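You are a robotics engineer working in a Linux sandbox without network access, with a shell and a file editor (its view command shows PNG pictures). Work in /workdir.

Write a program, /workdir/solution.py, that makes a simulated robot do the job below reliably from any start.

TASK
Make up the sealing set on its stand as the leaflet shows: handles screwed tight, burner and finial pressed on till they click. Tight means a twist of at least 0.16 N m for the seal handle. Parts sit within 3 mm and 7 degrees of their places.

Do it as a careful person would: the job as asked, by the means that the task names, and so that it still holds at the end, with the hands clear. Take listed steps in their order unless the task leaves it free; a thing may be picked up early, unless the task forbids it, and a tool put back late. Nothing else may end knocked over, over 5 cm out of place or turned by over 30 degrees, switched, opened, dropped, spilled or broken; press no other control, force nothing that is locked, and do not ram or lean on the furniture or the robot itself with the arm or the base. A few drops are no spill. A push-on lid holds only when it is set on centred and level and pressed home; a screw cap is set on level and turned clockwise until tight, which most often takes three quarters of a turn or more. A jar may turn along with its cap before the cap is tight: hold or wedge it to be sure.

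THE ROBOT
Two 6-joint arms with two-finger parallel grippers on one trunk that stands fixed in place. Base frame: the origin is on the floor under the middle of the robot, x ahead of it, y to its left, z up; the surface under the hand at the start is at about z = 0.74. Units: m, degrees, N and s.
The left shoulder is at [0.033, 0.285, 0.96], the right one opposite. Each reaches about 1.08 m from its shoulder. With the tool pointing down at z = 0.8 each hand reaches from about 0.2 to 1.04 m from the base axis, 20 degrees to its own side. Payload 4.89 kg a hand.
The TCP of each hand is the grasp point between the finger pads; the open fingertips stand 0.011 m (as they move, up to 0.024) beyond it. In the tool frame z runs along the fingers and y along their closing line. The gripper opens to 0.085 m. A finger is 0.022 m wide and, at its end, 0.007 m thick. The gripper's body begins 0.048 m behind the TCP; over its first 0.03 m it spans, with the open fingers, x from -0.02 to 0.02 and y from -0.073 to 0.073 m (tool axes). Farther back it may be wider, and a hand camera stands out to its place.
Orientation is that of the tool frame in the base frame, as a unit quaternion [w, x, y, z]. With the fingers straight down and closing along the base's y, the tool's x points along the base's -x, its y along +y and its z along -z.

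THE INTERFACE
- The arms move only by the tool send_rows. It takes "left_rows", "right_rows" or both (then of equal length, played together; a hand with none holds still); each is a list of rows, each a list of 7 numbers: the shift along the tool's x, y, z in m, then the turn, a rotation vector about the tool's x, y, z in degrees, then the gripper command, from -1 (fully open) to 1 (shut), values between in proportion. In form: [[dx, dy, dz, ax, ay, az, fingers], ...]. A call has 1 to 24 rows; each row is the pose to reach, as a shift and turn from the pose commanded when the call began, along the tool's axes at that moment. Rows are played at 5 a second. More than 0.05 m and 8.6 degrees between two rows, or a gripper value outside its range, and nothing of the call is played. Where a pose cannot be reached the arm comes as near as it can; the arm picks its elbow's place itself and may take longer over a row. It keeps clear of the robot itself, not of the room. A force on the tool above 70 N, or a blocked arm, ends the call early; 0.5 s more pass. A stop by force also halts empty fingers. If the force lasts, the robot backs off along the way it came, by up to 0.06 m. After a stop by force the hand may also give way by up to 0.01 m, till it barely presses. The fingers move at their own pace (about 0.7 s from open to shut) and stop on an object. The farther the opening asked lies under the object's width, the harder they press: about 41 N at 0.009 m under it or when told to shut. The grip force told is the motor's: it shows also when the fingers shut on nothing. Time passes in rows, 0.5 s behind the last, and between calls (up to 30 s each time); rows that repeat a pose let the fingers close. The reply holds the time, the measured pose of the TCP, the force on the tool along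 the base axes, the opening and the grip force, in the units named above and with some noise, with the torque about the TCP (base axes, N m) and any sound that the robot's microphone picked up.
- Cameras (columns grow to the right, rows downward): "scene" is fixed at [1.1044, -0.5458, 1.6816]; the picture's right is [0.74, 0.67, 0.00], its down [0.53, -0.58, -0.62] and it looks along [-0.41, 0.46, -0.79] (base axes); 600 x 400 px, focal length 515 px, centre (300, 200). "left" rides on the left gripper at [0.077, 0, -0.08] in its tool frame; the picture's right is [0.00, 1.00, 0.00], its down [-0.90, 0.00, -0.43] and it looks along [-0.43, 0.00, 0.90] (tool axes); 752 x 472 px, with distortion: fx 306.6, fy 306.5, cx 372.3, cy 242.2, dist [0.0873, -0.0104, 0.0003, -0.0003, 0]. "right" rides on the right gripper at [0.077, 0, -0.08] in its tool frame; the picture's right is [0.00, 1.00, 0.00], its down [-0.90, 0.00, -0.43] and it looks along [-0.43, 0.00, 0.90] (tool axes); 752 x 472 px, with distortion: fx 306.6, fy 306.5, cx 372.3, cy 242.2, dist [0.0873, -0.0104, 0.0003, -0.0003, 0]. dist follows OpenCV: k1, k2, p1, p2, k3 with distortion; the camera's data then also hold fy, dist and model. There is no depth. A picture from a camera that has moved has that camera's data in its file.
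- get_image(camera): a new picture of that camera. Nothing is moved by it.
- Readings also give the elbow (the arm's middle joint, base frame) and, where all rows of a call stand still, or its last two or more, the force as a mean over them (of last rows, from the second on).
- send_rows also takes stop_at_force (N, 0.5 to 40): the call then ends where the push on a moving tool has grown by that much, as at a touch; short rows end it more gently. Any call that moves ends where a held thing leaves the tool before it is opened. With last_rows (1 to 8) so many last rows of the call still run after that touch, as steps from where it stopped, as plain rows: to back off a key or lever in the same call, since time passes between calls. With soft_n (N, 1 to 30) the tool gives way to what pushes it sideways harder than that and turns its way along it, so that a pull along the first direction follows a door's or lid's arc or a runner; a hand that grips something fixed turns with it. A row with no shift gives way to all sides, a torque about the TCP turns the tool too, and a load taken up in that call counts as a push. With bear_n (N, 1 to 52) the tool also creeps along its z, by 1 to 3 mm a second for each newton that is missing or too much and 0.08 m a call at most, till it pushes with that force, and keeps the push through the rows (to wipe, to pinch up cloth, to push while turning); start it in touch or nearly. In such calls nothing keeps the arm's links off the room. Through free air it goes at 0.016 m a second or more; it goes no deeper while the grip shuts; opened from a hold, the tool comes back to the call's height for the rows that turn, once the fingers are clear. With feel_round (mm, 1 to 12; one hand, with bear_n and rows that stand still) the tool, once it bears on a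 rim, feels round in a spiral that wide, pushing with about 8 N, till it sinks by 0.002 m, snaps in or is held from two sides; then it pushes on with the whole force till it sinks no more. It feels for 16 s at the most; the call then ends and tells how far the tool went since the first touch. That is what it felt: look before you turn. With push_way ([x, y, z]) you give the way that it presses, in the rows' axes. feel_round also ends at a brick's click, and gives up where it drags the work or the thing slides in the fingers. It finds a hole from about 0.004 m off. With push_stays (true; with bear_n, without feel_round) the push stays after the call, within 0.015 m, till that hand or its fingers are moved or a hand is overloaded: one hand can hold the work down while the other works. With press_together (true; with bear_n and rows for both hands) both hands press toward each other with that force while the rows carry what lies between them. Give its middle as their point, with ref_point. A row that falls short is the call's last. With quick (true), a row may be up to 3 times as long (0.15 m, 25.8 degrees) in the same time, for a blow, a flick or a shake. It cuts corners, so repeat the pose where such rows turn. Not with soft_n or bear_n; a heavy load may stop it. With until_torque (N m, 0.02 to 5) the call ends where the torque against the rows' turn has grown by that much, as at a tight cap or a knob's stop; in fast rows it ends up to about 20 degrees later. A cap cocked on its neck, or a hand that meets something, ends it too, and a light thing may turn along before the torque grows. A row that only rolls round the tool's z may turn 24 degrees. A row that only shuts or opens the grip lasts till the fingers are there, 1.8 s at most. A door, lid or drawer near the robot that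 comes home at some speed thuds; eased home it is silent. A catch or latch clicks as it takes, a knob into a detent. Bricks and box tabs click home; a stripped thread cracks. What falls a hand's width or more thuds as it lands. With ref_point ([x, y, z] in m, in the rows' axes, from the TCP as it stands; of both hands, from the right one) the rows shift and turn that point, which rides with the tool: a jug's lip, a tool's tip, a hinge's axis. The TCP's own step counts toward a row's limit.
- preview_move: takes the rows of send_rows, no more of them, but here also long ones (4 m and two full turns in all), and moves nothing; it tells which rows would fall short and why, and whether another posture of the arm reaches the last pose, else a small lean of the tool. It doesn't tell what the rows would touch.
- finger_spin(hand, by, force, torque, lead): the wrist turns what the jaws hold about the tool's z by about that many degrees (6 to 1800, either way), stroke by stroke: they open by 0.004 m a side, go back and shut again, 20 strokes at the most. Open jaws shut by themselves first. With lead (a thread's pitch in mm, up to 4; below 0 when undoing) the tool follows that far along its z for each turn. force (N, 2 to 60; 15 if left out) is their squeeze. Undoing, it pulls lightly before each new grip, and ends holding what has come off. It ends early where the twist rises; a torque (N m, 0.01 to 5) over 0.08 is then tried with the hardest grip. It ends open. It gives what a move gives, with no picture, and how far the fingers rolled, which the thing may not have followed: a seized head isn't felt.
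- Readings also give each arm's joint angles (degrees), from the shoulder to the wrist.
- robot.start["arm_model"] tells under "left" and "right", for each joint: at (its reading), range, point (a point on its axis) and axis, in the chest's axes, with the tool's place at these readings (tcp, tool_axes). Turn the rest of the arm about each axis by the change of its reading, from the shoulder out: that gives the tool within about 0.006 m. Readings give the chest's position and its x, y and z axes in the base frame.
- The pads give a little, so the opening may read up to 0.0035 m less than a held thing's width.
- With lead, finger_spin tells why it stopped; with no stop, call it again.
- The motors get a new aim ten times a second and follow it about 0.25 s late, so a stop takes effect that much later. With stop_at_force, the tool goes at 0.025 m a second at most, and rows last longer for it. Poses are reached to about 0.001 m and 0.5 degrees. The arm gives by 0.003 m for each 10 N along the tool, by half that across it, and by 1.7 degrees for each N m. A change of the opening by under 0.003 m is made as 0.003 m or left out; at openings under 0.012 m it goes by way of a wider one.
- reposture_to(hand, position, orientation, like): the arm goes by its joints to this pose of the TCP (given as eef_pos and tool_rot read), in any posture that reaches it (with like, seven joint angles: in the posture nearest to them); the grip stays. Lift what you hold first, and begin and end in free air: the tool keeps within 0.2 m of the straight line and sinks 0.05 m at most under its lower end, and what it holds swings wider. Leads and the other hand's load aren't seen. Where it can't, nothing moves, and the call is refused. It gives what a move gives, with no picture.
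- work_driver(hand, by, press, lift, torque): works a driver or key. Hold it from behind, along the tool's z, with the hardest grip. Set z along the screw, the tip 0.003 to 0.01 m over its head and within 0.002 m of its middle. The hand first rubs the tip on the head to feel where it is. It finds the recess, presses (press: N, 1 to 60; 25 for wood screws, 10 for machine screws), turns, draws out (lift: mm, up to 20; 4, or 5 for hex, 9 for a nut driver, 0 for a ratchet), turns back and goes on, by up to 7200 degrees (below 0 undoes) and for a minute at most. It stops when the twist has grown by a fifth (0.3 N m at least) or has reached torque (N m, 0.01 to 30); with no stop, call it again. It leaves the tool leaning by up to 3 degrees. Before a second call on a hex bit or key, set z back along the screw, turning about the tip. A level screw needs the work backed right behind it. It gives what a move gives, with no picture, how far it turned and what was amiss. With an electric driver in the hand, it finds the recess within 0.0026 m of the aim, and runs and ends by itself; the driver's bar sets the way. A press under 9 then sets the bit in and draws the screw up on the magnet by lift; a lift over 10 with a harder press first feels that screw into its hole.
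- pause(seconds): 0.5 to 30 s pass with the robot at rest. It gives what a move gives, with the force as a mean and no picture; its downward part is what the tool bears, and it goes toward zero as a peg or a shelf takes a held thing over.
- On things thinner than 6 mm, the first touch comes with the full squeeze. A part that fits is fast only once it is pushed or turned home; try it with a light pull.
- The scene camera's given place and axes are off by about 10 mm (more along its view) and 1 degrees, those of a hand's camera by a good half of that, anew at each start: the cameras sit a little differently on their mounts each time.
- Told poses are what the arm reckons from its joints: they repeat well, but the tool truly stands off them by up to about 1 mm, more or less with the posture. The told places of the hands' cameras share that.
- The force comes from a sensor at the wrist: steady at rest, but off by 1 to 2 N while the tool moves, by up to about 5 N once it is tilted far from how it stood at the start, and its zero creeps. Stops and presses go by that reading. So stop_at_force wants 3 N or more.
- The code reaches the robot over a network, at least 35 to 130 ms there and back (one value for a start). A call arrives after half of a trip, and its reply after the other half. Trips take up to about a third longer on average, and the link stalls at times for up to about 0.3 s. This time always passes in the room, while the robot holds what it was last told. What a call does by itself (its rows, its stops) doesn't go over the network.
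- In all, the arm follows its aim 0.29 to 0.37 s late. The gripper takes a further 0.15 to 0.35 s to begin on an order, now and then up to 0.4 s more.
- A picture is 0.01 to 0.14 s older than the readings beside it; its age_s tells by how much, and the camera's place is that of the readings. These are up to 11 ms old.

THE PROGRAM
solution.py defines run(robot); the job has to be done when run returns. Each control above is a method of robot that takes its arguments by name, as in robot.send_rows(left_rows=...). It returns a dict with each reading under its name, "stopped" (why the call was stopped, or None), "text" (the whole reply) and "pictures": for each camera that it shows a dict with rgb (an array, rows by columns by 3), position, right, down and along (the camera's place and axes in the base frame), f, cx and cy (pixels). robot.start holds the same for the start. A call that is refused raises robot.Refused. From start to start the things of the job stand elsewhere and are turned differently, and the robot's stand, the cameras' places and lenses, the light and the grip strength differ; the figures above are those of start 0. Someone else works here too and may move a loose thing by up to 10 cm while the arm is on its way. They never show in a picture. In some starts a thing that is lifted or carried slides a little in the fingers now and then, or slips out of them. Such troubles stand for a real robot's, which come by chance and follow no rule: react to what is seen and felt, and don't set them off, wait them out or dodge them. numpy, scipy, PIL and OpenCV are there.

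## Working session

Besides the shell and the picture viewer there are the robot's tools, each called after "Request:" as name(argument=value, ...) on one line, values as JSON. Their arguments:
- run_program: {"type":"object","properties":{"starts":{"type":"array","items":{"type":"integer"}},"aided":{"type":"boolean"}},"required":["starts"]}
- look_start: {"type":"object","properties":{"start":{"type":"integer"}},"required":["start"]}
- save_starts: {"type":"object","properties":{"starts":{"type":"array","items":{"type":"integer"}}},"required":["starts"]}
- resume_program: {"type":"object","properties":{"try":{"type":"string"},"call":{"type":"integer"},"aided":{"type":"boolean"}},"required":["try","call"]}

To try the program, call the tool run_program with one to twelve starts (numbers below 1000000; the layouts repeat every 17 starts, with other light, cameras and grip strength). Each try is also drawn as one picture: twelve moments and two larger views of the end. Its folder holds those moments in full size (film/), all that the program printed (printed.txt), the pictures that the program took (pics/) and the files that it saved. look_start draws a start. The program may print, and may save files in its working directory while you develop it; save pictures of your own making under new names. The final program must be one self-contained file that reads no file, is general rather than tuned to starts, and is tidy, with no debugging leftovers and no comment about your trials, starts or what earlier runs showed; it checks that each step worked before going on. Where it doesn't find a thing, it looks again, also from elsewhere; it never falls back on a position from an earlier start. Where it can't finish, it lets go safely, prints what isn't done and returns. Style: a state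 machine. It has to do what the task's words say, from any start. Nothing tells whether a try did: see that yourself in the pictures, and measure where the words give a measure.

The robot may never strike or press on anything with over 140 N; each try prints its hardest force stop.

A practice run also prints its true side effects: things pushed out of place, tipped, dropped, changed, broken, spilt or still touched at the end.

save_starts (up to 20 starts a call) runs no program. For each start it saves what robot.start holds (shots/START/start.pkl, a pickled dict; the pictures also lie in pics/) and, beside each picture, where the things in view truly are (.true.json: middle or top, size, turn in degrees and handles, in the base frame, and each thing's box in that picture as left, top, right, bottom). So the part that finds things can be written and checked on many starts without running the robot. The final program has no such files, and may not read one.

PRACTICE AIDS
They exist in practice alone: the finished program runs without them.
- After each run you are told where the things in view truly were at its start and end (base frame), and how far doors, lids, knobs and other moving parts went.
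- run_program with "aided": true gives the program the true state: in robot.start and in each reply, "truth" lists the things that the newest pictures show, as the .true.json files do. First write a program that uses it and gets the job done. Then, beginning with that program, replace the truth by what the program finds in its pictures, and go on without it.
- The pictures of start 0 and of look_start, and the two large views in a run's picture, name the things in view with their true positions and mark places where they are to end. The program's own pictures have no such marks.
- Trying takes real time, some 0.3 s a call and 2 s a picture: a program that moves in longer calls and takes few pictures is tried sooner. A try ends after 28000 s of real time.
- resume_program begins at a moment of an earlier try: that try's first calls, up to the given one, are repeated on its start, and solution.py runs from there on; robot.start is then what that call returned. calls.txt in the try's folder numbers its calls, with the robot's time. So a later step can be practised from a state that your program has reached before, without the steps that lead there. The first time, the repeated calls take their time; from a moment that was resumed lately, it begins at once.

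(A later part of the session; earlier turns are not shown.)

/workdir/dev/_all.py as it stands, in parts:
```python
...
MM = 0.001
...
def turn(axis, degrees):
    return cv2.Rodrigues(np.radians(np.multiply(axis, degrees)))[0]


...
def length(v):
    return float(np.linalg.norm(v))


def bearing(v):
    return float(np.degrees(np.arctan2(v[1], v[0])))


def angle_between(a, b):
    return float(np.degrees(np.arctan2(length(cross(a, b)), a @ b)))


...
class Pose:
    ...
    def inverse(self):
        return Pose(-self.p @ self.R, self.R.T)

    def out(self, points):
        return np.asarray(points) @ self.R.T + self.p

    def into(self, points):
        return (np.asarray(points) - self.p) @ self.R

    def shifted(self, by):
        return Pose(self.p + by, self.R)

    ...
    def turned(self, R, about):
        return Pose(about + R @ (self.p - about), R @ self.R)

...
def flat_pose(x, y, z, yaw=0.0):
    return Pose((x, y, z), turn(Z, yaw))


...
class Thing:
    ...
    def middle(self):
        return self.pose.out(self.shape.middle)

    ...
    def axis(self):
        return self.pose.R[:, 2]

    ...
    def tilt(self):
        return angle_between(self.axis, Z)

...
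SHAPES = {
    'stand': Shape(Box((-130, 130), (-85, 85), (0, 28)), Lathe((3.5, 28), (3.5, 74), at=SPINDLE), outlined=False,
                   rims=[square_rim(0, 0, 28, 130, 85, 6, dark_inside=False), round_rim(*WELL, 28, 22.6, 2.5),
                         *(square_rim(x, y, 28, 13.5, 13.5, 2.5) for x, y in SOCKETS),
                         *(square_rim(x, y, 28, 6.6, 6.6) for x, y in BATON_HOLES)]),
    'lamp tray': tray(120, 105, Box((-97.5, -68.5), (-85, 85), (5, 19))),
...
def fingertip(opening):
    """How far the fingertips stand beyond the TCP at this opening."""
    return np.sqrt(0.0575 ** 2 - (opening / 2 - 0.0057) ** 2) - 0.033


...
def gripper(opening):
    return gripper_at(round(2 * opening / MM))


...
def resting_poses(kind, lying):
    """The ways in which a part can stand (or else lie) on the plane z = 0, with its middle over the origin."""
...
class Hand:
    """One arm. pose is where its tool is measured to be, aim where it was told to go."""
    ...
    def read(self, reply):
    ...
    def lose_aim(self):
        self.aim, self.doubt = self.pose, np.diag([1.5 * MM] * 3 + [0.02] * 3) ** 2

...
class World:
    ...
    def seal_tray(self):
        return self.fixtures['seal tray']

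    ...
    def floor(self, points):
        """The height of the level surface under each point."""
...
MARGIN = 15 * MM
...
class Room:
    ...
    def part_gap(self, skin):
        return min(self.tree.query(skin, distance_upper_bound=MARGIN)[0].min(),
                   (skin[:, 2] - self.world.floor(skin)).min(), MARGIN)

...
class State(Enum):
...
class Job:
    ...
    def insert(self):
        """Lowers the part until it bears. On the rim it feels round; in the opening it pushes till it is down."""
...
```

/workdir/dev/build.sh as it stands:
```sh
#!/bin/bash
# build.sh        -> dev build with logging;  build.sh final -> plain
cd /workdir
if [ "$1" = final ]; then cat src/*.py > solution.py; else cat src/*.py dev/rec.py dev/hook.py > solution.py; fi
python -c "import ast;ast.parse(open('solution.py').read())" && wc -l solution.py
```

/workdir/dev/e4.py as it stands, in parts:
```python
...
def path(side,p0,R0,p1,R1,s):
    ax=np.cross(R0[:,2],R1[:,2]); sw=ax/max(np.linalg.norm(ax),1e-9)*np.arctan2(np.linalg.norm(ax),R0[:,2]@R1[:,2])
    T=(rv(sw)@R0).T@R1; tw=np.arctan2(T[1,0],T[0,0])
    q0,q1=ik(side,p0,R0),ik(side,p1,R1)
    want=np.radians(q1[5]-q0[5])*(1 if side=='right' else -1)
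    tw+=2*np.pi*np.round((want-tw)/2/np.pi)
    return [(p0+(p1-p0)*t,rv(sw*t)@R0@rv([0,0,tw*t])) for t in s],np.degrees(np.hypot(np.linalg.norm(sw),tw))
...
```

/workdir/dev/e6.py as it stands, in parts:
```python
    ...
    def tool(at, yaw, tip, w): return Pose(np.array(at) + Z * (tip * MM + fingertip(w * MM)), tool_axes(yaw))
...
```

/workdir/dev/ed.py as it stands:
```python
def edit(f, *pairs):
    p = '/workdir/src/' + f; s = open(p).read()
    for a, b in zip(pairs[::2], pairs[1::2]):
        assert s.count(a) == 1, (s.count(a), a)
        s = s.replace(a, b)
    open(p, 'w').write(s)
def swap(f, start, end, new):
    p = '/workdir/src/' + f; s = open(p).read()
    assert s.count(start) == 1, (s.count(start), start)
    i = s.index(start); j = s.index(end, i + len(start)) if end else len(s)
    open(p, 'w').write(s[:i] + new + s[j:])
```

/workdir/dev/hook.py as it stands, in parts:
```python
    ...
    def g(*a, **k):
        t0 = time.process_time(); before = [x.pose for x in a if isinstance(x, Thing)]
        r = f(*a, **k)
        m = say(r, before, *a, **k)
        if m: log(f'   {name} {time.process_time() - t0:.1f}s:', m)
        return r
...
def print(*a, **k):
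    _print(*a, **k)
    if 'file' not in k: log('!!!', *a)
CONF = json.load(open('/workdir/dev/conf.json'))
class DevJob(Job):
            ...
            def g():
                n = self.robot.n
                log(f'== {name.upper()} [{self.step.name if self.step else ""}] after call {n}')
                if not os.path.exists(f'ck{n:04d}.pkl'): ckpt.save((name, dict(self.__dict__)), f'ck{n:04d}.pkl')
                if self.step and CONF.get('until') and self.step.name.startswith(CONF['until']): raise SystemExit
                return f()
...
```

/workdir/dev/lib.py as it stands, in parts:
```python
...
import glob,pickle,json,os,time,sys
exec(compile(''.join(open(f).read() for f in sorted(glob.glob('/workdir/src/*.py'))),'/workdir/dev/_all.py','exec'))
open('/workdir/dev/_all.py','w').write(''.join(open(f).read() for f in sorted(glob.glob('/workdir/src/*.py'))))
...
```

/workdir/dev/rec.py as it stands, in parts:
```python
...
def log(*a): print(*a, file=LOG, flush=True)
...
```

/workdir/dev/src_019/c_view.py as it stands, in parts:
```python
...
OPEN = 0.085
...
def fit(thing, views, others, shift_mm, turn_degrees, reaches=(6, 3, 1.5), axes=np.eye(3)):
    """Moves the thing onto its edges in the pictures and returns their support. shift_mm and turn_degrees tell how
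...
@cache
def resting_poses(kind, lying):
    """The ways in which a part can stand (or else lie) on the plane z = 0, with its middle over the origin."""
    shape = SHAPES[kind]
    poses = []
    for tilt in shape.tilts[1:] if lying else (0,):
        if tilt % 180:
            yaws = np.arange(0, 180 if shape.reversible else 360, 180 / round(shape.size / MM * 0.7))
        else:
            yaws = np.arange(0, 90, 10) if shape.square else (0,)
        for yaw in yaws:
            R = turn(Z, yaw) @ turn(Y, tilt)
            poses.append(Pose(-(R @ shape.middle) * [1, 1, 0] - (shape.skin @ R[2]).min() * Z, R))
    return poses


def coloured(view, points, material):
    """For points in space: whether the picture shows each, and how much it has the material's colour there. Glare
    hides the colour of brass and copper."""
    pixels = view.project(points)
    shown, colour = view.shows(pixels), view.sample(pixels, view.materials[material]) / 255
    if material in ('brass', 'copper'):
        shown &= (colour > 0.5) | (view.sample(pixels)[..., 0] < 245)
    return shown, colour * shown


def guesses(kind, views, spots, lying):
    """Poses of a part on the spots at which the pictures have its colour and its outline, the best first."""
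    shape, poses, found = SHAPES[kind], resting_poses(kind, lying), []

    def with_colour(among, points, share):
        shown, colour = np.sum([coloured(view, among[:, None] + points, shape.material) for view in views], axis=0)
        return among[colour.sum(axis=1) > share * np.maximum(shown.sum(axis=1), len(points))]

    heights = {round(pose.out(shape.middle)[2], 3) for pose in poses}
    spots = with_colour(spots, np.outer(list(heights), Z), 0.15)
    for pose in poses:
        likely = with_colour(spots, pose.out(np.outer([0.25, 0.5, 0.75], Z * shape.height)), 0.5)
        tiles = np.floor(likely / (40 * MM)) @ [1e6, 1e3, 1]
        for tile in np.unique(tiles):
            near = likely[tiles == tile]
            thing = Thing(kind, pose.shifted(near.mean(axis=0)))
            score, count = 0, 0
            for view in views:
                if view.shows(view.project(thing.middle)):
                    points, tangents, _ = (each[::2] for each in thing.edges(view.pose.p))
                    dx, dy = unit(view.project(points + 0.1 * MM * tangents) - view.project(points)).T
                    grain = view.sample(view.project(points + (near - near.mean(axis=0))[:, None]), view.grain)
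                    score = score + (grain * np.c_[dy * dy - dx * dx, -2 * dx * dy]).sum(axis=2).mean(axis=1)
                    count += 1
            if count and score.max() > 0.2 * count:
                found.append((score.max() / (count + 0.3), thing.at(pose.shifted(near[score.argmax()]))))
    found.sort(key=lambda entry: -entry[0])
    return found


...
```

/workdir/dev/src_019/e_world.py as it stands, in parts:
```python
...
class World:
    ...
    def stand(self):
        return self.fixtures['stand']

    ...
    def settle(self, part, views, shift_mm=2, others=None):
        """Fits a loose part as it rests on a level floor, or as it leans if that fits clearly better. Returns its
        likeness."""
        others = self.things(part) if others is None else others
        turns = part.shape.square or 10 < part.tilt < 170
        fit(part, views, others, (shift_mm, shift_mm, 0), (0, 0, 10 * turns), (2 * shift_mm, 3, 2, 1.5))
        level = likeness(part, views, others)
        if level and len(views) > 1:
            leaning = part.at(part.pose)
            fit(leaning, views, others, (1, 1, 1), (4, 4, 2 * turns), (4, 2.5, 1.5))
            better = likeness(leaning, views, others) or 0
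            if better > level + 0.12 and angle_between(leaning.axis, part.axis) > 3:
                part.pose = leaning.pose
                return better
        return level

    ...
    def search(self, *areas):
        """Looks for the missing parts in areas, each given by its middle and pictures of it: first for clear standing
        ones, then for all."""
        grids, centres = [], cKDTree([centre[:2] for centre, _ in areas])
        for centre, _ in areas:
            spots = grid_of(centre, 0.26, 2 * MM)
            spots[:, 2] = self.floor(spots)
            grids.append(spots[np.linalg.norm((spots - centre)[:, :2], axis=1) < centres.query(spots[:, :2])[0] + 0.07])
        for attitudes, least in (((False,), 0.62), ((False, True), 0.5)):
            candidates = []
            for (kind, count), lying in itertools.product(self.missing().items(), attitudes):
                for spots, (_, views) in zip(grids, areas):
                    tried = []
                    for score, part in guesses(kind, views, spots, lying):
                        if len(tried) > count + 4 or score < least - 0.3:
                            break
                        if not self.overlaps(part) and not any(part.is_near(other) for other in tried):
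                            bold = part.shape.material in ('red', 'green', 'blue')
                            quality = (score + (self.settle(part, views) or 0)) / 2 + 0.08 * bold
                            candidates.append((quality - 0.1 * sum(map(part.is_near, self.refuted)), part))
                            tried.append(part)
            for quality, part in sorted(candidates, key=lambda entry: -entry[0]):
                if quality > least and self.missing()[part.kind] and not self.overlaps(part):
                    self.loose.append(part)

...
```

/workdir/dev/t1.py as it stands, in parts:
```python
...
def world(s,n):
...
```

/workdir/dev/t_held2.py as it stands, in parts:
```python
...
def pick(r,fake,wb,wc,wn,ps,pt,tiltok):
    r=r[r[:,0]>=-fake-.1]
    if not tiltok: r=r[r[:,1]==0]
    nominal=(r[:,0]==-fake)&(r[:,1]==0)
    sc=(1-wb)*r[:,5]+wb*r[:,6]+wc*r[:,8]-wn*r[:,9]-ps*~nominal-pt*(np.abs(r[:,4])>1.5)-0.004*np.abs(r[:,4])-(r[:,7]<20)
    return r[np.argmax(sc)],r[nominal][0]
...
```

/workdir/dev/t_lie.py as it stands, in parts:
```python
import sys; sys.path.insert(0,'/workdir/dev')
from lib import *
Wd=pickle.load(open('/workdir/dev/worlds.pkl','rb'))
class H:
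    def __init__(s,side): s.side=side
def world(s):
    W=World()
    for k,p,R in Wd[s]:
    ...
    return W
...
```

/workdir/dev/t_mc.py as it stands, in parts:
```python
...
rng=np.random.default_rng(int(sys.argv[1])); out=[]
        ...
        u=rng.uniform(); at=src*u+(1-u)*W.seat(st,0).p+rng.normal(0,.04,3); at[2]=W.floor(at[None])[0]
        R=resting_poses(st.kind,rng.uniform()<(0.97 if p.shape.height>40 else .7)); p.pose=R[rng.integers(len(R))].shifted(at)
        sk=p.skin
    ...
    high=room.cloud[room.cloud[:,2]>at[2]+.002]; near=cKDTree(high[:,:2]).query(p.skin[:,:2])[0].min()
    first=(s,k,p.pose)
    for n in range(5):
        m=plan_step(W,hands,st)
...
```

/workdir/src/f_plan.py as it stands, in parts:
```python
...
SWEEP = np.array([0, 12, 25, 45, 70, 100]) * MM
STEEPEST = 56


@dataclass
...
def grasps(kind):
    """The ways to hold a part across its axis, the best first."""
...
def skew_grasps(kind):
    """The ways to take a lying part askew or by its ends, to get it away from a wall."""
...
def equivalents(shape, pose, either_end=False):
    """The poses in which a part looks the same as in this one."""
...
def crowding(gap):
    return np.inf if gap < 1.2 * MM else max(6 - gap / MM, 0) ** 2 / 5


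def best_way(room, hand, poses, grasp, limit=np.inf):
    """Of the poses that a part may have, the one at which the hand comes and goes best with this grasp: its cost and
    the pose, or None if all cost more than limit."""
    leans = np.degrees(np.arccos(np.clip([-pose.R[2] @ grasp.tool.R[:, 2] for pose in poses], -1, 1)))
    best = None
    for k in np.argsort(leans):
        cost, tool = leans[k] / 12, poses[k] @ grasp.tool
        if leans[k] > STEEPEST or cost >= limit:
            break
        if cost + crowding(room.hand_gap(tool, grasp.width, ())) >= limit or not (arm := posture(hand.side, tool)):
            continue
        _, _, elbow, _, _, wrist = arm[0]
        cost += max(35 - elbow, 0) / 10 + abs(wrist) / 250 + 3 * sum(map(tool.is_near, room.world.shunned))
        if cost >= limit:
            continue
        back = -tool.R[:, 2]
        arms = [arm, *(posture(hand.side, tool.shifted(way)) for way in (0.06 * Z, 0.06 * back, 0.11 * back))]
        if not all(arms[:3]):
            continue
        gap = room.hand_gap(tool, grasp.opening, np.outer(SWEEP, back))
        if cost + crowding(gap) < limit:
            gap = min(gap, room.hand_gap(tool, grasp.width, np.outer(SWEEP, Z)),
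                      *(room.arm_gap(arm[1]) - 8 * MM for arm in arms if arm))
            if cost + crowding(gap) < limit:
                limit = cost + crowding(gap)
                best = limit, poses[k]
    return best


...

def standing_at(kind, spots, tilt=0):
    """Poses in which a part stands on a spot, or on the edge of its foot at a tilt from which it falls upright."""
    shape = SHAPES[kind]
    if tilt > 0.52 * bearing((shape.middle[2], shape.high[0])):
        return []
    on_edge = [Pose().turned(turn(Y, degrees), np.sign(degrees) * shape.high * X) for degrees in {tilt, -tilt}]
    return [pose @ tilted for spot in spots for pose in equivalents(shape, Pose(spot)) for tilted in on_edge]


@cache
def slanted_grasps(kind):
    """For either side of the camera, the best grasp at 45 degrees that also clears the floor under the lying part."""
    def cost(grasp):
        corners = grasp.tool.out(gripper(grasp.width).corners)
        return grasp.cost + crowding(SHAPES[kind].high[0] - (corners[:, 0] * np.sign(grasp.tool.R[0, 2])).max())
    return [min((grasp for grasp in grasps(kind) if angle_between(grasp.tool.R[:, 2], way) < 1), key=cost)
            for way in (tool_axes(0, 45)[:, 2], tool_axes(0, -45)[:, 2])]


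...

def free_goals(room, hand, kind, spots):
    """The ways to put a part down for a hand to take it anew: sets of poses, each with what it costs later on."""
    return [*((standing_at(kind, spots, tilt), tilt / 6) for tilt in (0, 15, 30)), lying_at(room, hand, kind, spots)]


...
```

```bash
cd /workdir/dev && python3 - <<'EOF'
from ed import *
swap('f_plan.py','''@cache
def slanted_grasps''','def free_goals','''@cache
def righting_grasps(kind):
    """For either side of the camera, the best grasp with which to stand a lying part up on an open floor, and what
    it costs apart from the pick."""
    def open_cost(poses, grasp):
        tools = [pose @ grasp.tool for pose in poses]
        return min((lean / 12 + crowding(tool.out(gripper(grasp.width).corners)[:, 2].min()) for tool in tools
                    if (lean := angle_between(tool.R[:, 2], -Z)) < STEEPEST), default=np.inf)

    lying = [resting_poses(kind, True)[0] @ flat_pose(0, 0, 0, yaw) for yaw in (0, 180)]
    costs = [(grasp, grasp.cost + min(open_cost(on_foot(kind, tilt), grasp) + tilt / 6 for tilt in RELEASE_TILTS))
             for grasp in grasps(kind)]
    costs.sort(key=lambda entry: entry[1] + open_cost(lying, entry[0]))
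    return [next(entry for entry in costs if side * entry[0].tool.R[0, 2] > 0) for side in (1, -1)]


def lying_at(room, hand, kind, spots):
    """Poses in which a part lies on a spot so that the hand can then stand it up, and what that would cost."""
    shape, options = SHAPES[kind], []
    rests = [pose for pose in resting_poses(kind, True) if abs(pose.R[2, 2]) < 0.2]
    for spot, rest, (grasp, cost) in itertools.product(spots, rests[::len(rests) // 8], righting_grasps(kind)):
        if room.part_gap(rest.shifted(spot + Z * MARGIN).out(shape.skin)) > 8 * MM:
            if way := best_way(room, hand, equivalents(shape, rest.shifted(spot), either_end=True), grasp):
                options.append((way[0] + cost + 1, way[1]))
    options = sorted(options, key=lambda option: option[0])[:4]
    poses = [pose for _, rest in options for pose in equivalents(shape, rest, either_end=True)]
    return poses, options[0][0] if options else np.inf


''')
swap('f_plan.py','def standing_at','@cache\ndef righting','''def on_foot(kind, tilt):
    """Poses in which a part stands on z = 0: flat, or on the edge of its foot if it falls upright from that tilt."""
    shape = SHAPES[kind]
    return [Pose().turned(turn(Y, degrees), np.sign(degrees) * shape.high * X) for degrees in {tilt, -tilt}
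            if tilt < 0.52 * bearing((shape.middle[2], shape.high[0]))]


def standing_at(kind, spots, tilt):
    return [pose @ foot for foot in on_foot(kind, tilt) for spot in spots
            for pose in equivalents(SHAPES[kind], Pose(spot))]


''')
edit('f_plan.py','STEEPEST = 56\n','STEEPEST = 56\nRELEASE_TILTS = (0, 15, 30)\n',
'''    return [*((standing_at(kind, spots, tilt), tilt / 6) for tilt in (0, 15, 30)), lying_at(room, hand, kind, spots)]''',
'''    return [*((standing_at(kind, spots, tilt), tilt / 6) for tilt in RELEASE_TILTS), lying_at(room, hand, kind, spots)]''')
EOF
python3 - <<'EOF'
import sys; sys.path.insert(0,'/workdir/dev')
from lib import *
for k,s in SHAPES.items():
    if isinstance(s,Part) and k.split()[0] not in('green','blue'):
        t0=time.time(); n=len(grasps(k)); t1=time.time()
        print(k,n,len(skew_grasps(k)),'%.1fs'%(t1-t0),[(round(angle_between(g.tool.R[:,2],-Z)),round(g.cost,1),round(c,1),g.tool.out(Z*fingertip(g.width))*1000) for g,c in righting_grasps(k)][:1],'%.1fs'%(time.time()-t1))
EOF
timeout 300 python3 -m cProfile -s tottime t_mc.py 1 2 ferrule | head -24 | cut -c1-130
```

```text
die 3162 360 0.8s [(45, np.float64(2.9), np.float64(6.6), array([ 0.,  0., 14.]))] 0.2s
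ferrule 1314 360 0.3s [(45, np.float64(3.3), np.float64(10.3), array([0., 0., 2.]))] 0.2s
handle 3012 360 0.9s [(45, np.float64(2.0), np.float64(5.8), array([ 3.,  0., 52.]))] 0.2s
lamp 3060 360 1.1s [(45, np.float64(0.7), np.float64(4.4), array([ 6.,  0., 16.]))] 0.4s
burner 1480 360 0.4s [(60, np.float64(3.4), np.float64(10.2), array([ 3.,  0., 10.]))] 0.2s
snuffer 2070 360 0.4s [(60, np.float64(4.4), np.float64(10.6), array([ 0.,  0., 12.]))] 0.2s
red spool 1714 360 0.4s [(45, np.float64(1.4), np.float64(6.4), array([3., 0., 8.]))] 0.3s
finial 1558 360 0.3s [(45, np.float64(7.7), np.float64(14.1), array([-3.,  0.,  6.]))] 0.2s
red baton 1888 260 0.4s [(45, np.float64(6.0), np.float64(9.8), array([-6.,  0., 37.]))] 0.1s
9 ferrule tilt 90 floor 0 near 2 r23p90S>90 l16p45>30 l5p0>0 68s
2 ferrule tilt 90 floor 5 near 26 r16p60>30 r5p0>0 32s
         38768376 function calls (38748155 primitive calls) in 100.455 seconds

   Ordered by: internal time

   ncalls  tottime  percall  cumtime  percall filename:lineno(function)
  4127103   26.149    0.000   26.149    0.000 {method 'reduce' of 'numpy.ufunc' objects}
   393024   15.411    0.000   73.376    0.000 _all.py:1240(hand_gap)
  1281246   12.598    0.000   12.717    0.000 _all.py:73(into)
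    26802    7.920    0.000    8.809    0.000 _all.py:1256(arm_gap)
   393572    7.052    0.000   15.070    0.000 _all.py:1097(floor)
    40756    5.998    0.000   98.060    0.002 _all.py:1385(best_way)
    81958    3.748    0.000    6.353    0.000 _all.py:907(posture)
    99716    3.656    0.000   11.035    0.000 _all.py:438(distance)
   865507    2.473    0.000    2.558    0.000 _all.py:70(out)
    73610    1.163    0.000    2.539    0.000 _shape_base_impl.py:749(array_split)
  1865520    0.907    0.000    0.907    0.000 {built-in method numpy.array}
   467693    0.850    0.000    2.454    0.000 _all.py:64(__matmul__)
   256325    0.740    0.000    1.243    0.000 _linalg.py:2623(norm)
  1263870    0.585    0.000    2.049    0.000 fromnumeric.py:51(_wrapfunc)
  1540940    0.518    0.000    2.795    0.000 {method 'min' of 'numpy.ndarray' objects}
  1277804    0.518    0.000   22.613    0.000 {method 'all' of 'numpy.ndarray' objects}
  1030540    0.482    0.000    4.317    0.000 _all.py:443(<genexpr>)
```

```bash
cd /workdir/dev && python3 - <<'EOF'
from ed import *
edit('f_plan.py','''    return np.inf if gap < 1.2 * MM else max(6 - gap / MM, 0) ** 2 / 5
''','''    return np.where(gap < 1.2 * MM, np.inf, np.maximum(6 - gap / MM, 0) ** 2 / 5)
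''','''    leans = np.degrees(np.arccos(np.clip([-pose.R[2] @ grasp.tool.R[:, 2] for pose in poses], -1, 1)))
    best = None
    for k in np.argsort(leans):
        cost, tool = leans[k] / 12, poses[k] @ grasp.tool
        if leans[k] > STEEPEST or cost >= limit:
            break
''','''    least = open_costs(poses, grasp, room.world.floor(np.reshape([pose.p for pose in poses], (-1, 3))))
    best = None
    for k in np.argsort(least):
        if least[k] >= limit:
            break
        tool = poses[k] @ grasp.tool
        cost = angle_between(tool.R[:, 2], -Z) / 12
''','''def best_way(''','''def open_costs(poses, grasp, floors=0.0):
    """What the hand's lean and its nearness to the floor cost with the part at each of the poses."""
    ups = np.reshape([pose.R[2] for pose in poses], (-1, 3))
    leans = np.degrees(np.arccos(np.clip(-ups @ grasp.tool.R[:, 2], -1, 1)))
    lowest = (ups @ grasp.tool.out(gripper(grasp.width).corners).T).min(axis=1) + [pose.p[2] for pose in poses]
    return np.where(leans > STEEPEST, np.inf, leans / 12 + crowding(lowest - floors))


def best_way(''','''    def open_cost(poses, grasp):
        tools = [pose @ grasp.tool for pose in poses]
        return min((lean / 12 + crowding(tool.out(gripper(grasp.width).corners)[:, 2].min()) for tool in tools
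                    if (lean := angle_between(tool.R[:, 2], -Z)) < STEEPEST), default=np.inf)
''','''    def least(poses, grasp):
        return open_costs(poses, grasp).min(initial=np.inf)
''','min(open_cost(on_foot','min(least(on_foot','entry[1] + open_cost(lying','entry[1] + least(lying')
EOF
(timeout 560 python3 t_mc.py 3 60 > o1.txt & timeout 560 python3 t_mc.py 4 60 > o2.txt; wait); cat o1.txt o2.txt | grep -v "tilt 0 .*>0 [0-9]s" | sort -k2,3
```

```text
12 blue baton tilt 90 floor 5 near 26 l17p45>0 5s
6 blue baton tilt 90 floor 0 near 15 l17p45>0 3s
11 die tilt 90 floor 5 near 4 r23p90S>90 r16p45>0 82s
13 die tilt 90 floor 0 near 4 r12p45>0 l6p0>0 49s
13 die tilt 90 floor 5 near 22 r20p60>90 r16p45>0 95s
9 die tilt 90 floor 5 near 3 r18p90>90 l17p45>0 27s
16 ferrule tilt 90 floor 0 near 6 r21p60>30 r5p0>0 35s
4 ferrule tilt 90 floor 5 near 7 r17p45>30 l6p0>0 61s
6 ferrule tilt 90 floor 5 near 11 FAIL 127s
9 ferrule tilt 0 floor 5 near 6 l7p0>0 17s
6 finial tilt 90 floor 5 near 36 l21p90>90 l20p45>0 11s
6 finial tilt 90 floor 5 near 66 l21p90>90 l19p45>15 l2p0>0 33s
14 green spool tilt 90 floor 5 near 2 l13p45>0 48s
13 handle tilt 86 floor 0 near 0 l15p90S>86 l10p45>0 l0p0>0 84s
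7 lamp tilt 0 floor 5 near 10 l3p0>0 25s
15 red baton tilt 90 floor 28 near 19 l21p90>90 l16p45>0 29s
16 red baton tilt 90 floor 28 near 29 r16p45>0 2s
9 red spool tilt 90 floor 0 near 3 l11p60>15 l1p0>0 56s
7 snuffer tilt 90 floor 5 near 3 l22p45>0 l2p0>0 42s
```

```bash
cd /workdir/dev && grep -n FAIL o1.txt o2.txt; python3 - <<'EOF'
s=open('t_mc.py').read()
s=s.replace("    first=(s,k,p.pose)\n","    if os.environ.get('ONLY') and it+1!=int(os.environ['ONLY']): continue\n    if os.environ.get('ONLY'): print(W.seal_tray.pose.into(p.middle)*1000,bearing(p.axis@W.seal_tray.pose.R),[(o.kind,W.seal_tray.pose.into(o.middle)*1000) for o in W.loose if length(o.middle-p.middle)<.07])\n")
open('t_mc.py','w').write(s)
EOF
n=$(grep -n FAIL o1.txt o2.txt | cut -d: -f2); sd=$(grep -l FAIL o1.txt o2.txt | tr -dc 12); ONLY=$n timeout 300 python3 -m cProfile -s cumtime t_mc.py $((sd+2)) 60 | head -24 | cut -c1-230
```

```text
o2.txt:17:6 ferrule tilt 90 floor 5 near 11 FAIL 127s
[-48.76 -29.41  15.28] 43.83779168373272 [('handle', array([-67.97, -60.2 ,  38.83])), ('handle', array([-67.94,  -0.18,  38.83])), ('ferrule', array([-48.76, -29.41,  15.28]))]
6 ferrule tilt 90 floor 5 near 11 FAIL 25s
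         10548361 function calls (10532099 primitive calls) in 26.904 seconds

   Ordered by: cumulative time

   ncalls  tottime  percall  cumtime  percall filename:lineno(function)
    516/1    0.011    0.000   26.906   26.906 {built-in method builtins.exec}
        1    0.228    0.228   26.906   26.906 t_mc.py:1(<module>)
        1    0.001    0.001   25.397   25.397 _all.py:1539(plan_step)
    14134    0.399    0.000   24.209    0.002 _all.py:1393(best_way)
       12    0.027    0.002   21.919    1.827 _all.py:1456(best_move)
    33037    3.947    0.000   17.156    0.001 _all.py:1240(hand_gap)
   951746    6.780    0.000    6.780    0.000 {method 'reduce' of 'numpy.ufunc' objects}
   160229    0.074    0.000    5.267    0.000 {method 'all' of 'numpy.ndarray' objects}
   162046    0.042    0.000    5.197    0.000 _methods.py:66(_all)
    19514    2.404    0.000    4.424    0.000 _all.py:438(distance)
    58118    2.306    0.000    3.797    0.000 _all.py:907(posture)
        4    0.000    0.000    3.067    0.767 _all.py:1534(free_goals)
        4    0.017    0.004    3.039    0.760 _all.py:1521(lying_at)
    50832    0.055    0.000    2.685    0.000 _all.py:1410(<genexpr>)
   163900    2.582    0.000    2.598    0.000 _all.py:73(into)
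    47781    0.886    0.000    1.869    0.000 _all.py:1097(floor)
       71    0.004    0.000    1.738    0.024 __init__.py:1(<module>)
```

```bash
cd /workdir/dev && python3 - <<'EOF'
from ed import *
swap('c_view.py','@cache\ndef resting_poses','def coloured','''@cache
def resting_poses(kind, attitude):
    """The ways in which a part can stand or lie on the plane z = 0, or lean on something there, with its middle over
    the origin."""
    shape, poses = SHAPES[kind], []
    step = 180 / round(shape.size / MM * 0.7)
    tilts, rises = shape.tilts[1:] if attitude == 'lying' else (0,), (0,)
    if attitude == 'leaning':
        step = 90 / np.ceil(60 / step)
        tilts, rises = np.arange(0, 91 if shape.reversible else 181, step).round(), (-4, 4, 12)
    for tilt in tilts:
        if tilt % 180:
            yaws = np.arange(0, 180 if shape.reversible and tilt == 90 else 360, step)
        else:
            yaws = np.arange(0, 90, 10) if shape.square else (0,)
        for yaw, rise in itertools.product(yaws, rises):
            R = turn(Z, yaw) @ turn(Y, tilt)
            poses.append(Pose(-(R @ shape.middle) * [1, 1, 0] + (rise * MM - (shape.skin @ R[2]).min()) * Z, R))
    return poses


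''')
edit('c_view.py','def guesses(kind, views, spots, lying):','def guesses(kind, views, spots, attitude):','resting_poses(kind, lying), []','resting_poses(kind, attitude), []')
p='/workdir/src/f_plan.py'; s=open(p).read().replace("resting_poses(kind, True)","resting_poses(kind, 'lying')"); open(p,'w').write(s)
edit('e_world.py',"""(((False,), 0.62), ((False, True), 0.5)):""","""((['standing'], 0.62), (['standing', 'lying'], 0.5), (['leaning'], 0.5)):""",
"for (kind, count), lying in","for (kind, count), attitude in","guesses(kind, views, spots, lying)","guesses(kind, views, spots, attitude)",
"""first for clear standing
        ones, then for all.""","""first for clear standing
        ones, then for lying ones too, and last for leaning ones.""",
"""            if better > level + 0.12 and angle_between(leaning.axis, part.axis) > 3:""",
"""            if better > level + 0.12 and np.abs(leaning.skin - part.skin)[:, 2].max() > 2 * MM:""",
"fit(leaning, views, others, (1, 1, 1), (4, 4, 2 * turns), (4, 2.5, 1.5))","fit(leaning, views, others, (1, 1, 2), (4, 4, 2 * turns), (4, 3, 2, 1.5))")
s=open('t_mc.py').read()
s=s.replace("rng.uniform()<(0.97 if p.shape.height>40 else .7))","'lying' if rng.uniform()<(0.97 if p.shape.height>40 else .7) else 'standing')")
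open('t_mc.py','w').write(s)
s=open('lib.py').read()
s=s.replace("exec(compile","os.environ['OPENBLAS_NUM_THREADS']=os.environ['OMP_NUM_THREADS']='1'\nexec(compile")
open('lib.py','w').write(s)
open('hook.py','a').write('''
if CONF.get('drop'):
    _D = {'rng': None, 'armed': False, 'had': set()}
    def _carry(self, _f=Job.carry):
        if _D['rng'] is None: _D['rng'] = np.random.default_rng([CONF.get('seed', 0), int(abs(self.world.stand.pose.p[0]) * 1e6)])
        if self.step.name not in _D['had']:
            _D['had'].add(self.step.name)
            _D['armed'] = _D['rng'].uniform() < CONF['drop'].get(self.step.kind.split()[-1], 0)
        return _f(self)
    Job.carry = _carry
    def _play(self, poses, _f=Hand.play, **o):
        if not (_D['armed'] and o.get('quick')): return _f(self, poses, **o)
        _D['armed'] = False
        k = min(int(_D['rng'].integers(len(poses))), 20); batch = (poses + poses[-1:] * 4)[:k + 4]
        steps = [self.aim.inverse() @ p for p in batch]
        log('   FORCED DROP at row', k, 'of', len(poses))
        rows = [[*s.p.tolist(), *Rotation.from_matrix(s.R).as_rotvec(degrees=True).tolist(), 1.0 if i < k else float(1 - 2 * (self.opening + .005) / OPEN)] for i, s in enumerate(steps)]
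        self.read(self.robot.send_rows(**{self.side + '_rows': rows}, quick=True)); self.lose_aim(); self.rest(1)
        return False
    Hand.play = _play
    def _finish(self, _f=Job.finish):
        st, W = self.step, self.world
        if not st or st.done or self.inspections: return _f(self)
        _f(self); log('!!! SKIPPED', st.name)
        out = [s for s in W.steps if s.place == st.place and not s.done]
        W.steps = [s for s in W.steps if not any(s is o for o in out)]
        return State.CHOOSE
    Job.finish = _finish
''')
EOF
(python3 t_sv.py '01[69]*' 0 & python3 t_sv.py '01[69]*' 1; wait) | cut -c1-200
```

```text
016_start21 18s 19 {} [('handle', 86)]
016_start23 20s 19 {} [('handle', 86)]
016_start27 15s 19 {} [('handle', 86)]
016_start32 17s 19 {} [('handle', 86)]
019_start20 8s 19 {} []
019_start22 14s 19 {} [('handle', 86)]
019_start24 17s 19 {} [('handle', 86)]
019_start33 20s 19 {} [('handle', 86)]
```

```bash
cd /workdir && echo '{"drop": {"die":0.6,"ferrule":0.6,"handle":0.6,"lamp":0.8,"burner":0.8,"snuffer":0.8,"spool":0.6,"finial":0.9,"baton":0.8}, "seed": 1}' > dev/conf.json
dev/build.sh
```

```text
2211 solution.py
```

Request:
run_program(starts=[34,35,36,42])

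```text
start 34: the program ran to its end; ended at 2509 s after 1158 calls; force stops 0; side effects: none; picture: runs/020_start34/film.png
truly, at the start (base frame, m): sealing stand middle [0.759, -0.035, 0.777], turned -167.0 degrees; seal die middle [0.785, -0.354, 0.769], turned 94.0 degrees; seal ferrule middle [0.72, -0.352, 0.751], turned 88.0 degrees; seal die middle [0.788, -0.294, 0.769], turned 83.0 degrees; seal ferrule middle [0.706, -0.282, 0.751], turned -107.0 degrees; seal die middle [0.79, -0.234, 0.769], turned 91.0 degrees; seal ferrule middle [0.744, -0.246, 0.751], turned -104.0 degrees; spirit lamp middle [0.685, 0.187, 0.769], turned 176.0 degrees; lamp snuffer middle [0.711, 0.305, 0.758], turned 85.0 degrees; ribbon spool middle [0.798, 0.304, 0.753], turned -4.0 degrees; ribbon spool middle [0.778, 0.176, 0.753], turned 85.0 degrees; wax baton middle [0.64, 0.312, 0.79], turned 85.0 degrees; wax baton middle [0.633, 0.229, 0.79], turned 85.0 degrees; wax baton middle [0.629, 0.187, 0.79], turned 85.0 degrees; wax baton middle [0.637, 0.27, 0.79], turned 85.0 degrees; seal handle middle [0.652, -0.349, 0.779], turned 88.0 degrees
truly, at the end (base frame, m): sealing stand middle [0.759, -0.035, 0.777], turned -167.0 degrees; seal die middle [0.744, -0.085, 0.778], turned 100.0 degrees; seal ferrule middle [0.805, -0.071, 0.786], turned 98.0 degrees; seal die middle [0.804, -0.071, 0.778], turned 101.0 degrees; seal ferrule middle [0.865, -0.057, 0.786], turned -105.0 degrees; seal die middle [0.865, -0.057, 0.778], turned 100.0 degrees; seal ferrule middle [0.744, -0.086, 0.786], turned -103.0 degrees; spirit lamp middle [0.678, -0.099, 0.778], turned 1.0 degrees; lamp snuffer middle [0.677, -0.099, 0.821], turned 48.0 degrees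; ribbon spool middle [0.664, -0.013, 0.776], turned -108.0 degrees; ribbon spool middle [0.664, -0.014, 0.793], turned -19.0 degrees; wax baton middle [0.559, -0.054, 0.785], turned 90.0 degrees; wax baton middle [0.601, 0.084, 0.746], turned -87.0 degrees; wax baton middle [0.72, 0.266, 0.79], turned -180.0 degrees; wax baton middle [0.621, 0.085, 0.797], turned -90.0 degrees; seal handle middle [0.804, -0.071, 0.826], turned -61.0 degrees
die 2, CARRY: the right arm was stopped on its way
ferrule 2, CARRY: the right arm was stopped on its way
ferrule 3, CARRY: the right arm was stopped on its way
handle 1, CARRY: the right arm was stopped on its way
handle 2, CARRY: the right arm was stopped on its way
lamp, CARRY: the left arm was stopped on its way
lamp, APPROACH: the part is not where it was
lamp, APPROACH: the part is not where it was
lamp, FIND: the part is nowhere to be seen
lamp, INSERT: the part has slipped out
burner, CARRY: the left arm was stopped on its way
snuffer, CARRY: the left arm was stopped on its way
green spool, CARRY: the left arm was stopped on its way
red spool, CARRY: the left arm was stopped on its way
finial, CARRY: the left arm was stopped on its way
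baton 1 (red), CARRY: the left arm was stopped on its way
baton 1 (red), CARRY: the stand is not clearly seen
baton 1 (red), CARRY: the stand is not clearly seen
baton 1 (red), CARRY: the stand is not clearly seen
baton 1 (red), CARRY: the stand is not clearly seen
baton 1 (red), CARRY: the stand is not clearly seen
baton 1 (red), CARRY: the stand is not clearly seen
baton 2 (red), CARRY: the left arm was stopped on its way
baton 2 (red), CARRY: the stand is not clearly seen
baton 2 (red), APPROACH: the part is not where it was
baton 2 (red), CARRY: the stand is not clearly seen
baton 2 (red), CARRY: the stand is not clearly seen
baton 2 (red), CARRY: the stand is not clearly seen
baton 2 (red), CARRY: the stand is not clearly seen
baton 2 (red), CARRY: the stand is not clearly seen
baton 3 (green), CARRY: the left arm was stopped on its way
baton 3 (green), CARRY: the stand is not clearly seen
baton 3 (green), CARRY: the stand is not clearly seen
baton 3 (green), CARRY: the stand is not clearly seen
baton 3 (green), CARRY: the stand is not clearly seen
baton 3 (green), CARRY: the stand is not clearly seen
baton 3 (green), CARRY: the stand is not clearly seen
baton 4 (blue), CARRY: the left arm was stopped on its way
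baton 4 (blue), CARRY: the stand is not clearly seen
baton 4 (blue), CARRY: the stand is not clearly seen
baton 4 (blue), CARRY: the stand is not clearly seen
baton 4 (blue), CARRY: the stand is not clearly seen
baton 4 (blue), CARRY: the stand is not clearly seen
baton 4 (blue), CARRY: the stand is not clearly seen
The sealing set is made up.
time 2509.2 calls 1158

start 35: the program ran to its end; ended at 7360 s after 2153 calls; force stops 0; side effects: none; picture: runs/020_start35/film.png
truly, at the start (base frame, m): sealing stand middle [0.677, -0.092, 0.777], turned 0.0 degrees; seal die middle [0.744, -0.428, 0.769], turned 97.0 degrees; seal ferrule middle [0.678, -0.429, 0.751], turned 91.0 degrees; seal die middle [0.743, -0.368, 0.769], turned 86.0 degrees; seal ferrule middle [0.677, -0.369, 0.751], turned 91.0 degrees; seal die middle [0.742, -0.308, 0.769], turned 94.0 degrees; seal ferrule middle [0.676, -0.309, 0.751], turned 91.0 degrees; spirit lamp middle [0.663, 0.102, 0.769], turned 93.0 degrees; lamp snuffer middle [0.642, 0.227, 0.758], turned 91.0 degrees; ribbon spool middle [0.721, 0.176, 0.753], turned 91.0 degrees; ribbon spool middle [0.734, 0.303, 0.748], turned 25.0 degrees; wax baton middle [0.571, 0.227, 0.79], turned 91.0 degrees; wax baton middle [0.573, 0.143, 0.79], turned 91.0 degrees; wax baton middle [0.574, 0.101, 0.79], turned 91.0 degrees; wax baton middle [0.572, 0.185, 0.79], turned 91.0 degrees; seal handle middle [0.61, -0.431, 0.779], turned 91.0 degrees
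truly, at the end (base frame, m): sealing stand middle [0.677, -0.092, 0.777], turned 0.0 degrees; seal die middle [0.641, -0.047, 0.778], turned 88.0 degrees; seal ferrule middle [0.579, -0.047, 0.786], turned 142.0 degrees; seal die middle [0.579, -0.048, 0.778], turned 88.0 degrees; seal ferrule middle [0.703, -0.047, 0.786], turned 82.0 degrees; seal die middle [0.703, -0.047, 0.778], turned 88.0 degrees; spirit lamp middle [0.772, -0.049, 0.778], turned 156.0 degrees; lamp snuffer middle [0.772, -0.048, 0.821], turned 62.0 degrees; ribbon spool middle [0.766, -0.135, 0.776], turned 83.0 degrees; ribbon spool middle [0.766, -0.135, 0.793], turned -22.0 degrees; wax baton middle [0.662, -0.164, 0.774], turned -73.0 degrees; wax baton middle [0.696, -0.353, 0.79], turned 0.0 degrees; wax baton middle [0.656, 0.148, 0.79], turned -180.0 degrees; wax baton middle [0.456, -0.054, 0.785], turned 0.0 degrees; seal handle middle [0.579, -0.048, 0.826], turned -71.0 degrees; seal handle middle [0.703, -0.047, 0.826], turned 123.0 degrees
rs shut to 0 mm, not on the part
red spool, FIND: the part is nowhere to be seen
red spool, APPROACH: the part is not where it was
red spool, APPROACH: the part is not where it was
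red spool, FIND: the part is nowhere to be seen
red spool, APPROACH: the part is not where it was
red spool, APPROACH: the part is not where it was
baton 1 (red), CARRY: the stand is not clearly seen
baton 1 (red), CARRY: the stand is not clearly seen
baton 1 (red), CARRY: the stand is not clearly seen
baton 1 (red), CARRY: the stand is not clearly seen
baton 1 (red), CARRY: the stand is not clearly seen
baton 1 (red), CARRY: the stand is not clearly seen
baton 1 (red), CARRY: the stand is not clearly seen
baton 2 (red), CARRY: the right arm was stopped on its way
baton 2 (red), CARRY: the stand is not clearly seen
baton 2 (red), CARRY: the stand is not clearly seen
baton 2 (red), CARRY: the stand is not clearly seen
baton 2 (red), CARRY: the stand is not clearly seen
baton 2 (red), CARRY: the stand is not clearly seen
baton 2 (red), CARRY: the stand is not clearly seen
baton 3 (green), CARRY: the right arm was stopped on its way
baton 3 (green), CARRY: the stand is not clearly seen
baton 3 (green), CARRY: the stand is not clearly seen
baton 3 (green), CARRY: the stand is not clearly seen
baton 3 (green), CARRY: the stand is not clearly seen
baton 3 (green), CARRY: the stand is not clearly seen
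baton 3 (green), CARRY: the stand is not clearly seen
baton 4 (blue), CARRY: the left arm was stopped on its way
baton 4 (blue), CARRY: the stand is not clearly seen
baton 4 (blue), CARRY: the stand is not clearly seen
baton 4 (blue), CARRY: the stand is not clearly seen
baton 4 (blue), CARRY: the stand is not clearly seen
baton 4 (blue), CARRY: the stand is not clearly seen
baton 4 (blue), CARRY: the stand is not clearly seen
handle 1, APPROACH: the part is not where it was
handle 1, FIND: the part is nowhere to be seen
handle 1, FIND: the part is nowhere to be seen
handle 1, FIND: the part is nowhere to be seen
handle 1, FIND: the part is nowhere to be seen
handle 1, FIND: the part is nowhere to be seen
handle 1, FIND: the part is nowhere to be seen
handle 1, APPROACH: the part is not where it was
handle 1, APPROACH: the part is not where it was
handle 1, APPROACH: the part is not where it was
handle 1, FIND: the part is nowhere to be seen
handle 1, FIND: the part is nowhere to be seen
handle 1, FIND: the part is nowhere to be seen
Not done: handle 1, green spool
time 7359.9 calls 2153

start 36: the program ran to its end; ended at 2093 s after 902 calls; force stops 0; side effects: none; picture: runs/020_start36/film.png
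truly, at the start (base frame, m): sealing stand middle [0.723, -0.044, 0.777], turned 73.0 degrees; seal die middle [0.718, -0.375, 0.769], turned 83.0 degrees; seal ferrule middle [0.654, -0.36, 0.751], turned 77.0 degrees; seal die middle [0.731, -0.317, 0.769], turned 72.0 degrees; seal ferrule middle [0.646, -0.293, 0.751], turned -13.0 degrees; seal die middle [0.745, -0.258, 0.769], turned 80.0 degrees; seal ferrule middle [0.68, -0.243, 0.751], turned 77.0 degrees; spirit lamp middle [0.738, 0.157, 0.769], turned -43.0 degrees; lamp snuffer middle [0.778, 0.285, 0.758], turned 77.0 degrees; ribbon spool middle [0.843, 0.216, 0.753], turned 77.0 degrees; ribbon spool middle [0.827, 0.149, 0.753], turned 77.0 degrees; wax baton middle [0.709, 0.302, 0.79], turned 77.0 degrees; wax baton middle [0.691, 0.22, 0.79], turned 77.0 degrees; wax baton middle [0.681, 0.179, 0.79], turned 77.0 degrees; wax baton middle [0.7, 0.261, 0.79], turned 77.0 degrees; seal handle middle [0.587, -0.345, 0.779], turned 77.0 degrees
truly, at the end (base frame, m): sealing stand middle [0.723, -0.044, 0.777], turned 73.0 degrees; seal die middle [0.688, -0.006, 0.778], turned 161.0 degrees; seal ferrule middle [0.688, -0.006, 0.786], turned 103.0 degrees; seal die middle [0.662, -0.062, 0.781], turned 73.0 degrees; seal ferrule middle [0.658, -0.217, 0.751], turned -29.0 degrees; seal die middle [0.651, -0.124, 0.778], turned 72.0 degrees; seal ferrule middle [0.652, -0.124, 0.786], turned 89.0 degrees; spirit lamp middle [0.71, 0.059, 0.778], turned -1.0 degrees; lamp snuffer middle [0.711, 0.059, 0.821], turned 20.0 degrees; ribbon spool middle [0.79, 0.028, 0.776], turned 31.0 degrees; ribbon spool middle [0.79, 0.028, 0.793], turned 95.0 degrees; wax baton middle [0.742, -0.154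, 0.799], turned -17.0 degrees; wax baton middle [0.754, -0.114, 0.799], turned -107.0 degrees; wax baton middle [0.766, -0.078, 0.799], turned -17.0 degrees; wax baton middle [0.779, -0.033, 0.799], turned -107.0 degrees; seal handle middle [0.644, 0.024, 0.77], turned -176.0 degrees
die 1, CARRY: the right arm was stopped on its way
die 2, CARRY: the right arm was stopped on its way
die 2, INSERT: the part does not go in
die 2, INSERT: the part does not go in
die 2, INSERT: the part does not go in
die 2, INSERT: the part does not go in
die 2, INSERT: the part does not go in
die 2, INSERT: the part does not go in
die 3, CARRY: the left arm was stopped on its way
ferrule 3, CARRY: the right arm was stopped on its way
handle 3, CARRY: the right arm was stopped on its way
lamp, CARRY: the right arm was stopped on its way
burner, CARRY: the left arm was stopped on its way
burner, APPROACH: there is less room for the fingers than there seemed to be
burner, APPROACH: the part is not where it was
snuffer, CARRY: the left arm was stopped on its way
green spool, CARRY: the left arm was stopped on its way
red spool, CARRY: the left arm was stopped on its way
finial, CARRY: the left arm was stopped on its way
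baton 1 (red), CARRY: the left arm was stopped on its way
baton 3 (green), CARRY: the left arm was stopped on its way
baton 4 (blue), CARRY: the left arm was stopped on its way
baton 4 (blue), CARRY: the stand is not clearly seen
baton 4 (blue), CARRY: the stand is not clearly seen
The sealing set is made up.
time 2093.3 calls 902

start 42: the program ran to its end; ended at 2001 s after 724 calls; force stops 0; side effects: wax snuffer is still touched; picture: runs/020_start42/film.png
truly, at the start (base frame, m): sealing stand middle [0.771, 0.259, 0.777], turned 20.0 degrees; seal die middle [0.858, -0.056, 0.769], turned 111.0 degrees; seal ferrule middle [0.794, -0.073, 0.751], turned 105.0 degrees; seal die middle [0.843, 0.002, 0.769], turned 100.0 degrees; seal ferrule middle [0.779, -0.015, 0.751], turned 105.0 degrees; seal die middle [0.828, 0.06, 0.769], turned 108.0 degrees; seal ferrule middle [0.764, 0.043, 0.751], turned 105.0 degrees; spirit lamp middle [0.637, 0.441, 0.769], turned 105.0 degrees; lamp snuffer middle [0.607, 0.557, 0.758], turned 105.0 degrees; ribbon spool middle [0.724, 0.676, 0.748], turned -126.0 degrees; ribbon spool middle [0.713, 0.459, 0.753], turned 105.0 degrees; wax baton middle [0.538, 0.54, 0.79], turned 105.0 degrees; wax baton middle [0.559, 0.459, 0.79], turned 105.0 degrees; wax baton middle [0.57, 0.418, 0.79], turned 105.0 degrees; wax baton middle [0.549, 0.5, 0.79], turned 105.0 degrees; seal handle middle [0.728, -0.09, 0.779], turned 105.0 degrees
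truly, at the end (base frame, m): sealing stand middle [0.771, 0.259, 0.777], turned 20.0 degrees; seal die middle [0.79, 0.314, 0.771], turned -70.0 degrees; seal ferrule middle [0.664, 0.268, 0.786], turned 137.0 degrees; seal die middle [0.722, 0.289, 0.778], turned 107.0 degrees; seal ferrule middle [0.723, 0.289, 0.786], turned 114.0 degrees; seal die middle [0.664, 0.267, 0.778], turned 107.0 degrees; seal ferrule middle [0.775, 0.309, 0.789], turned 76.0 degrees; spirit lamp middle [0.845, 0.332, 0.778], turned 49.0 degrees; lamp snuffer middle [0.843, 0.331, 0.879], turned 29.0 degrees; ribbon spool middle [0.724, 0.676, 0.748], turned -126.0 degrees; ribbon spool middle [0.713, 0.459, 0.753], turned 105.0 degrees; wax baton middle [0.538, 0.54, 0.79], turned 105.0 degrees; wax baton middle [0.559, 0.459, 0.79], turned 105.0 degrees; wax baton middle [0.57, 0.418, 0.79], turned 105.0 degrees; wax baton middle [0.549, 0.5, 0.79], turned 105.0 degrees; seal handle middle [0.697, 0.21, 0.781], turned -152.0 degrees
die 3, CARRY: the left arm was stopped on its way
ferrule 3, APPROACH: a handle nearby is not where it was
ferrule 3, CARRY: the left arm was stopped on its way
ferrule 3, APPROACH: the part is not where it was
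ferrule 3, APPROACH: there is less room for the fingers than there seemed to be
ferrule 3, APPROACH: the part is not where it was
ferrule 3, GRASP: the fingers met something on their way
ferrule 3, PLAN: no part can be got at
ferrule 3, APPROACH: there is less room for the fingers than there seemed to be
ferrule 3, APPROACH: the part is not where it was
ferrule 3, APPROACH: there is less room for the fingers than there seemed to be
ferrule 3, PLAN: no part can be got at
ferrule 3, APPROACH: the part is not where it was
ferrule 3, APPROACH: there is less room for the fingers than there seemed to be
handle 1, CARRY: the left arm was stopped on its way
lamp, CARRY: the left arm was stopped on its way
burner, CARRY: the left arm was stopped on its way
snuffer, CARRY: the left arm was stopped on its way
snuffer, APPROACH: the part is not where it was
snuffer, INSERT: the part does not go in
snuffer, CARRY: the stand is not clearly seen
snuffer, CARRY: the stand is not clearly seen
snuffer, CARRY: the stand is not clearly seen
snuffer, RECOVER: there is no place to put the part down
snuffer, CARRY: the stand is not clearly seen
snuffer, RECOVER: there is no place to put the part down
snuffer, FINISH: there is no place to put the part down
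Not done: snuffer, green spool, red spool, finial, baton 1 (red), baton 2 (red), baton 3 (green), baton 4 (blue)
time 2001.1 calls 724
```

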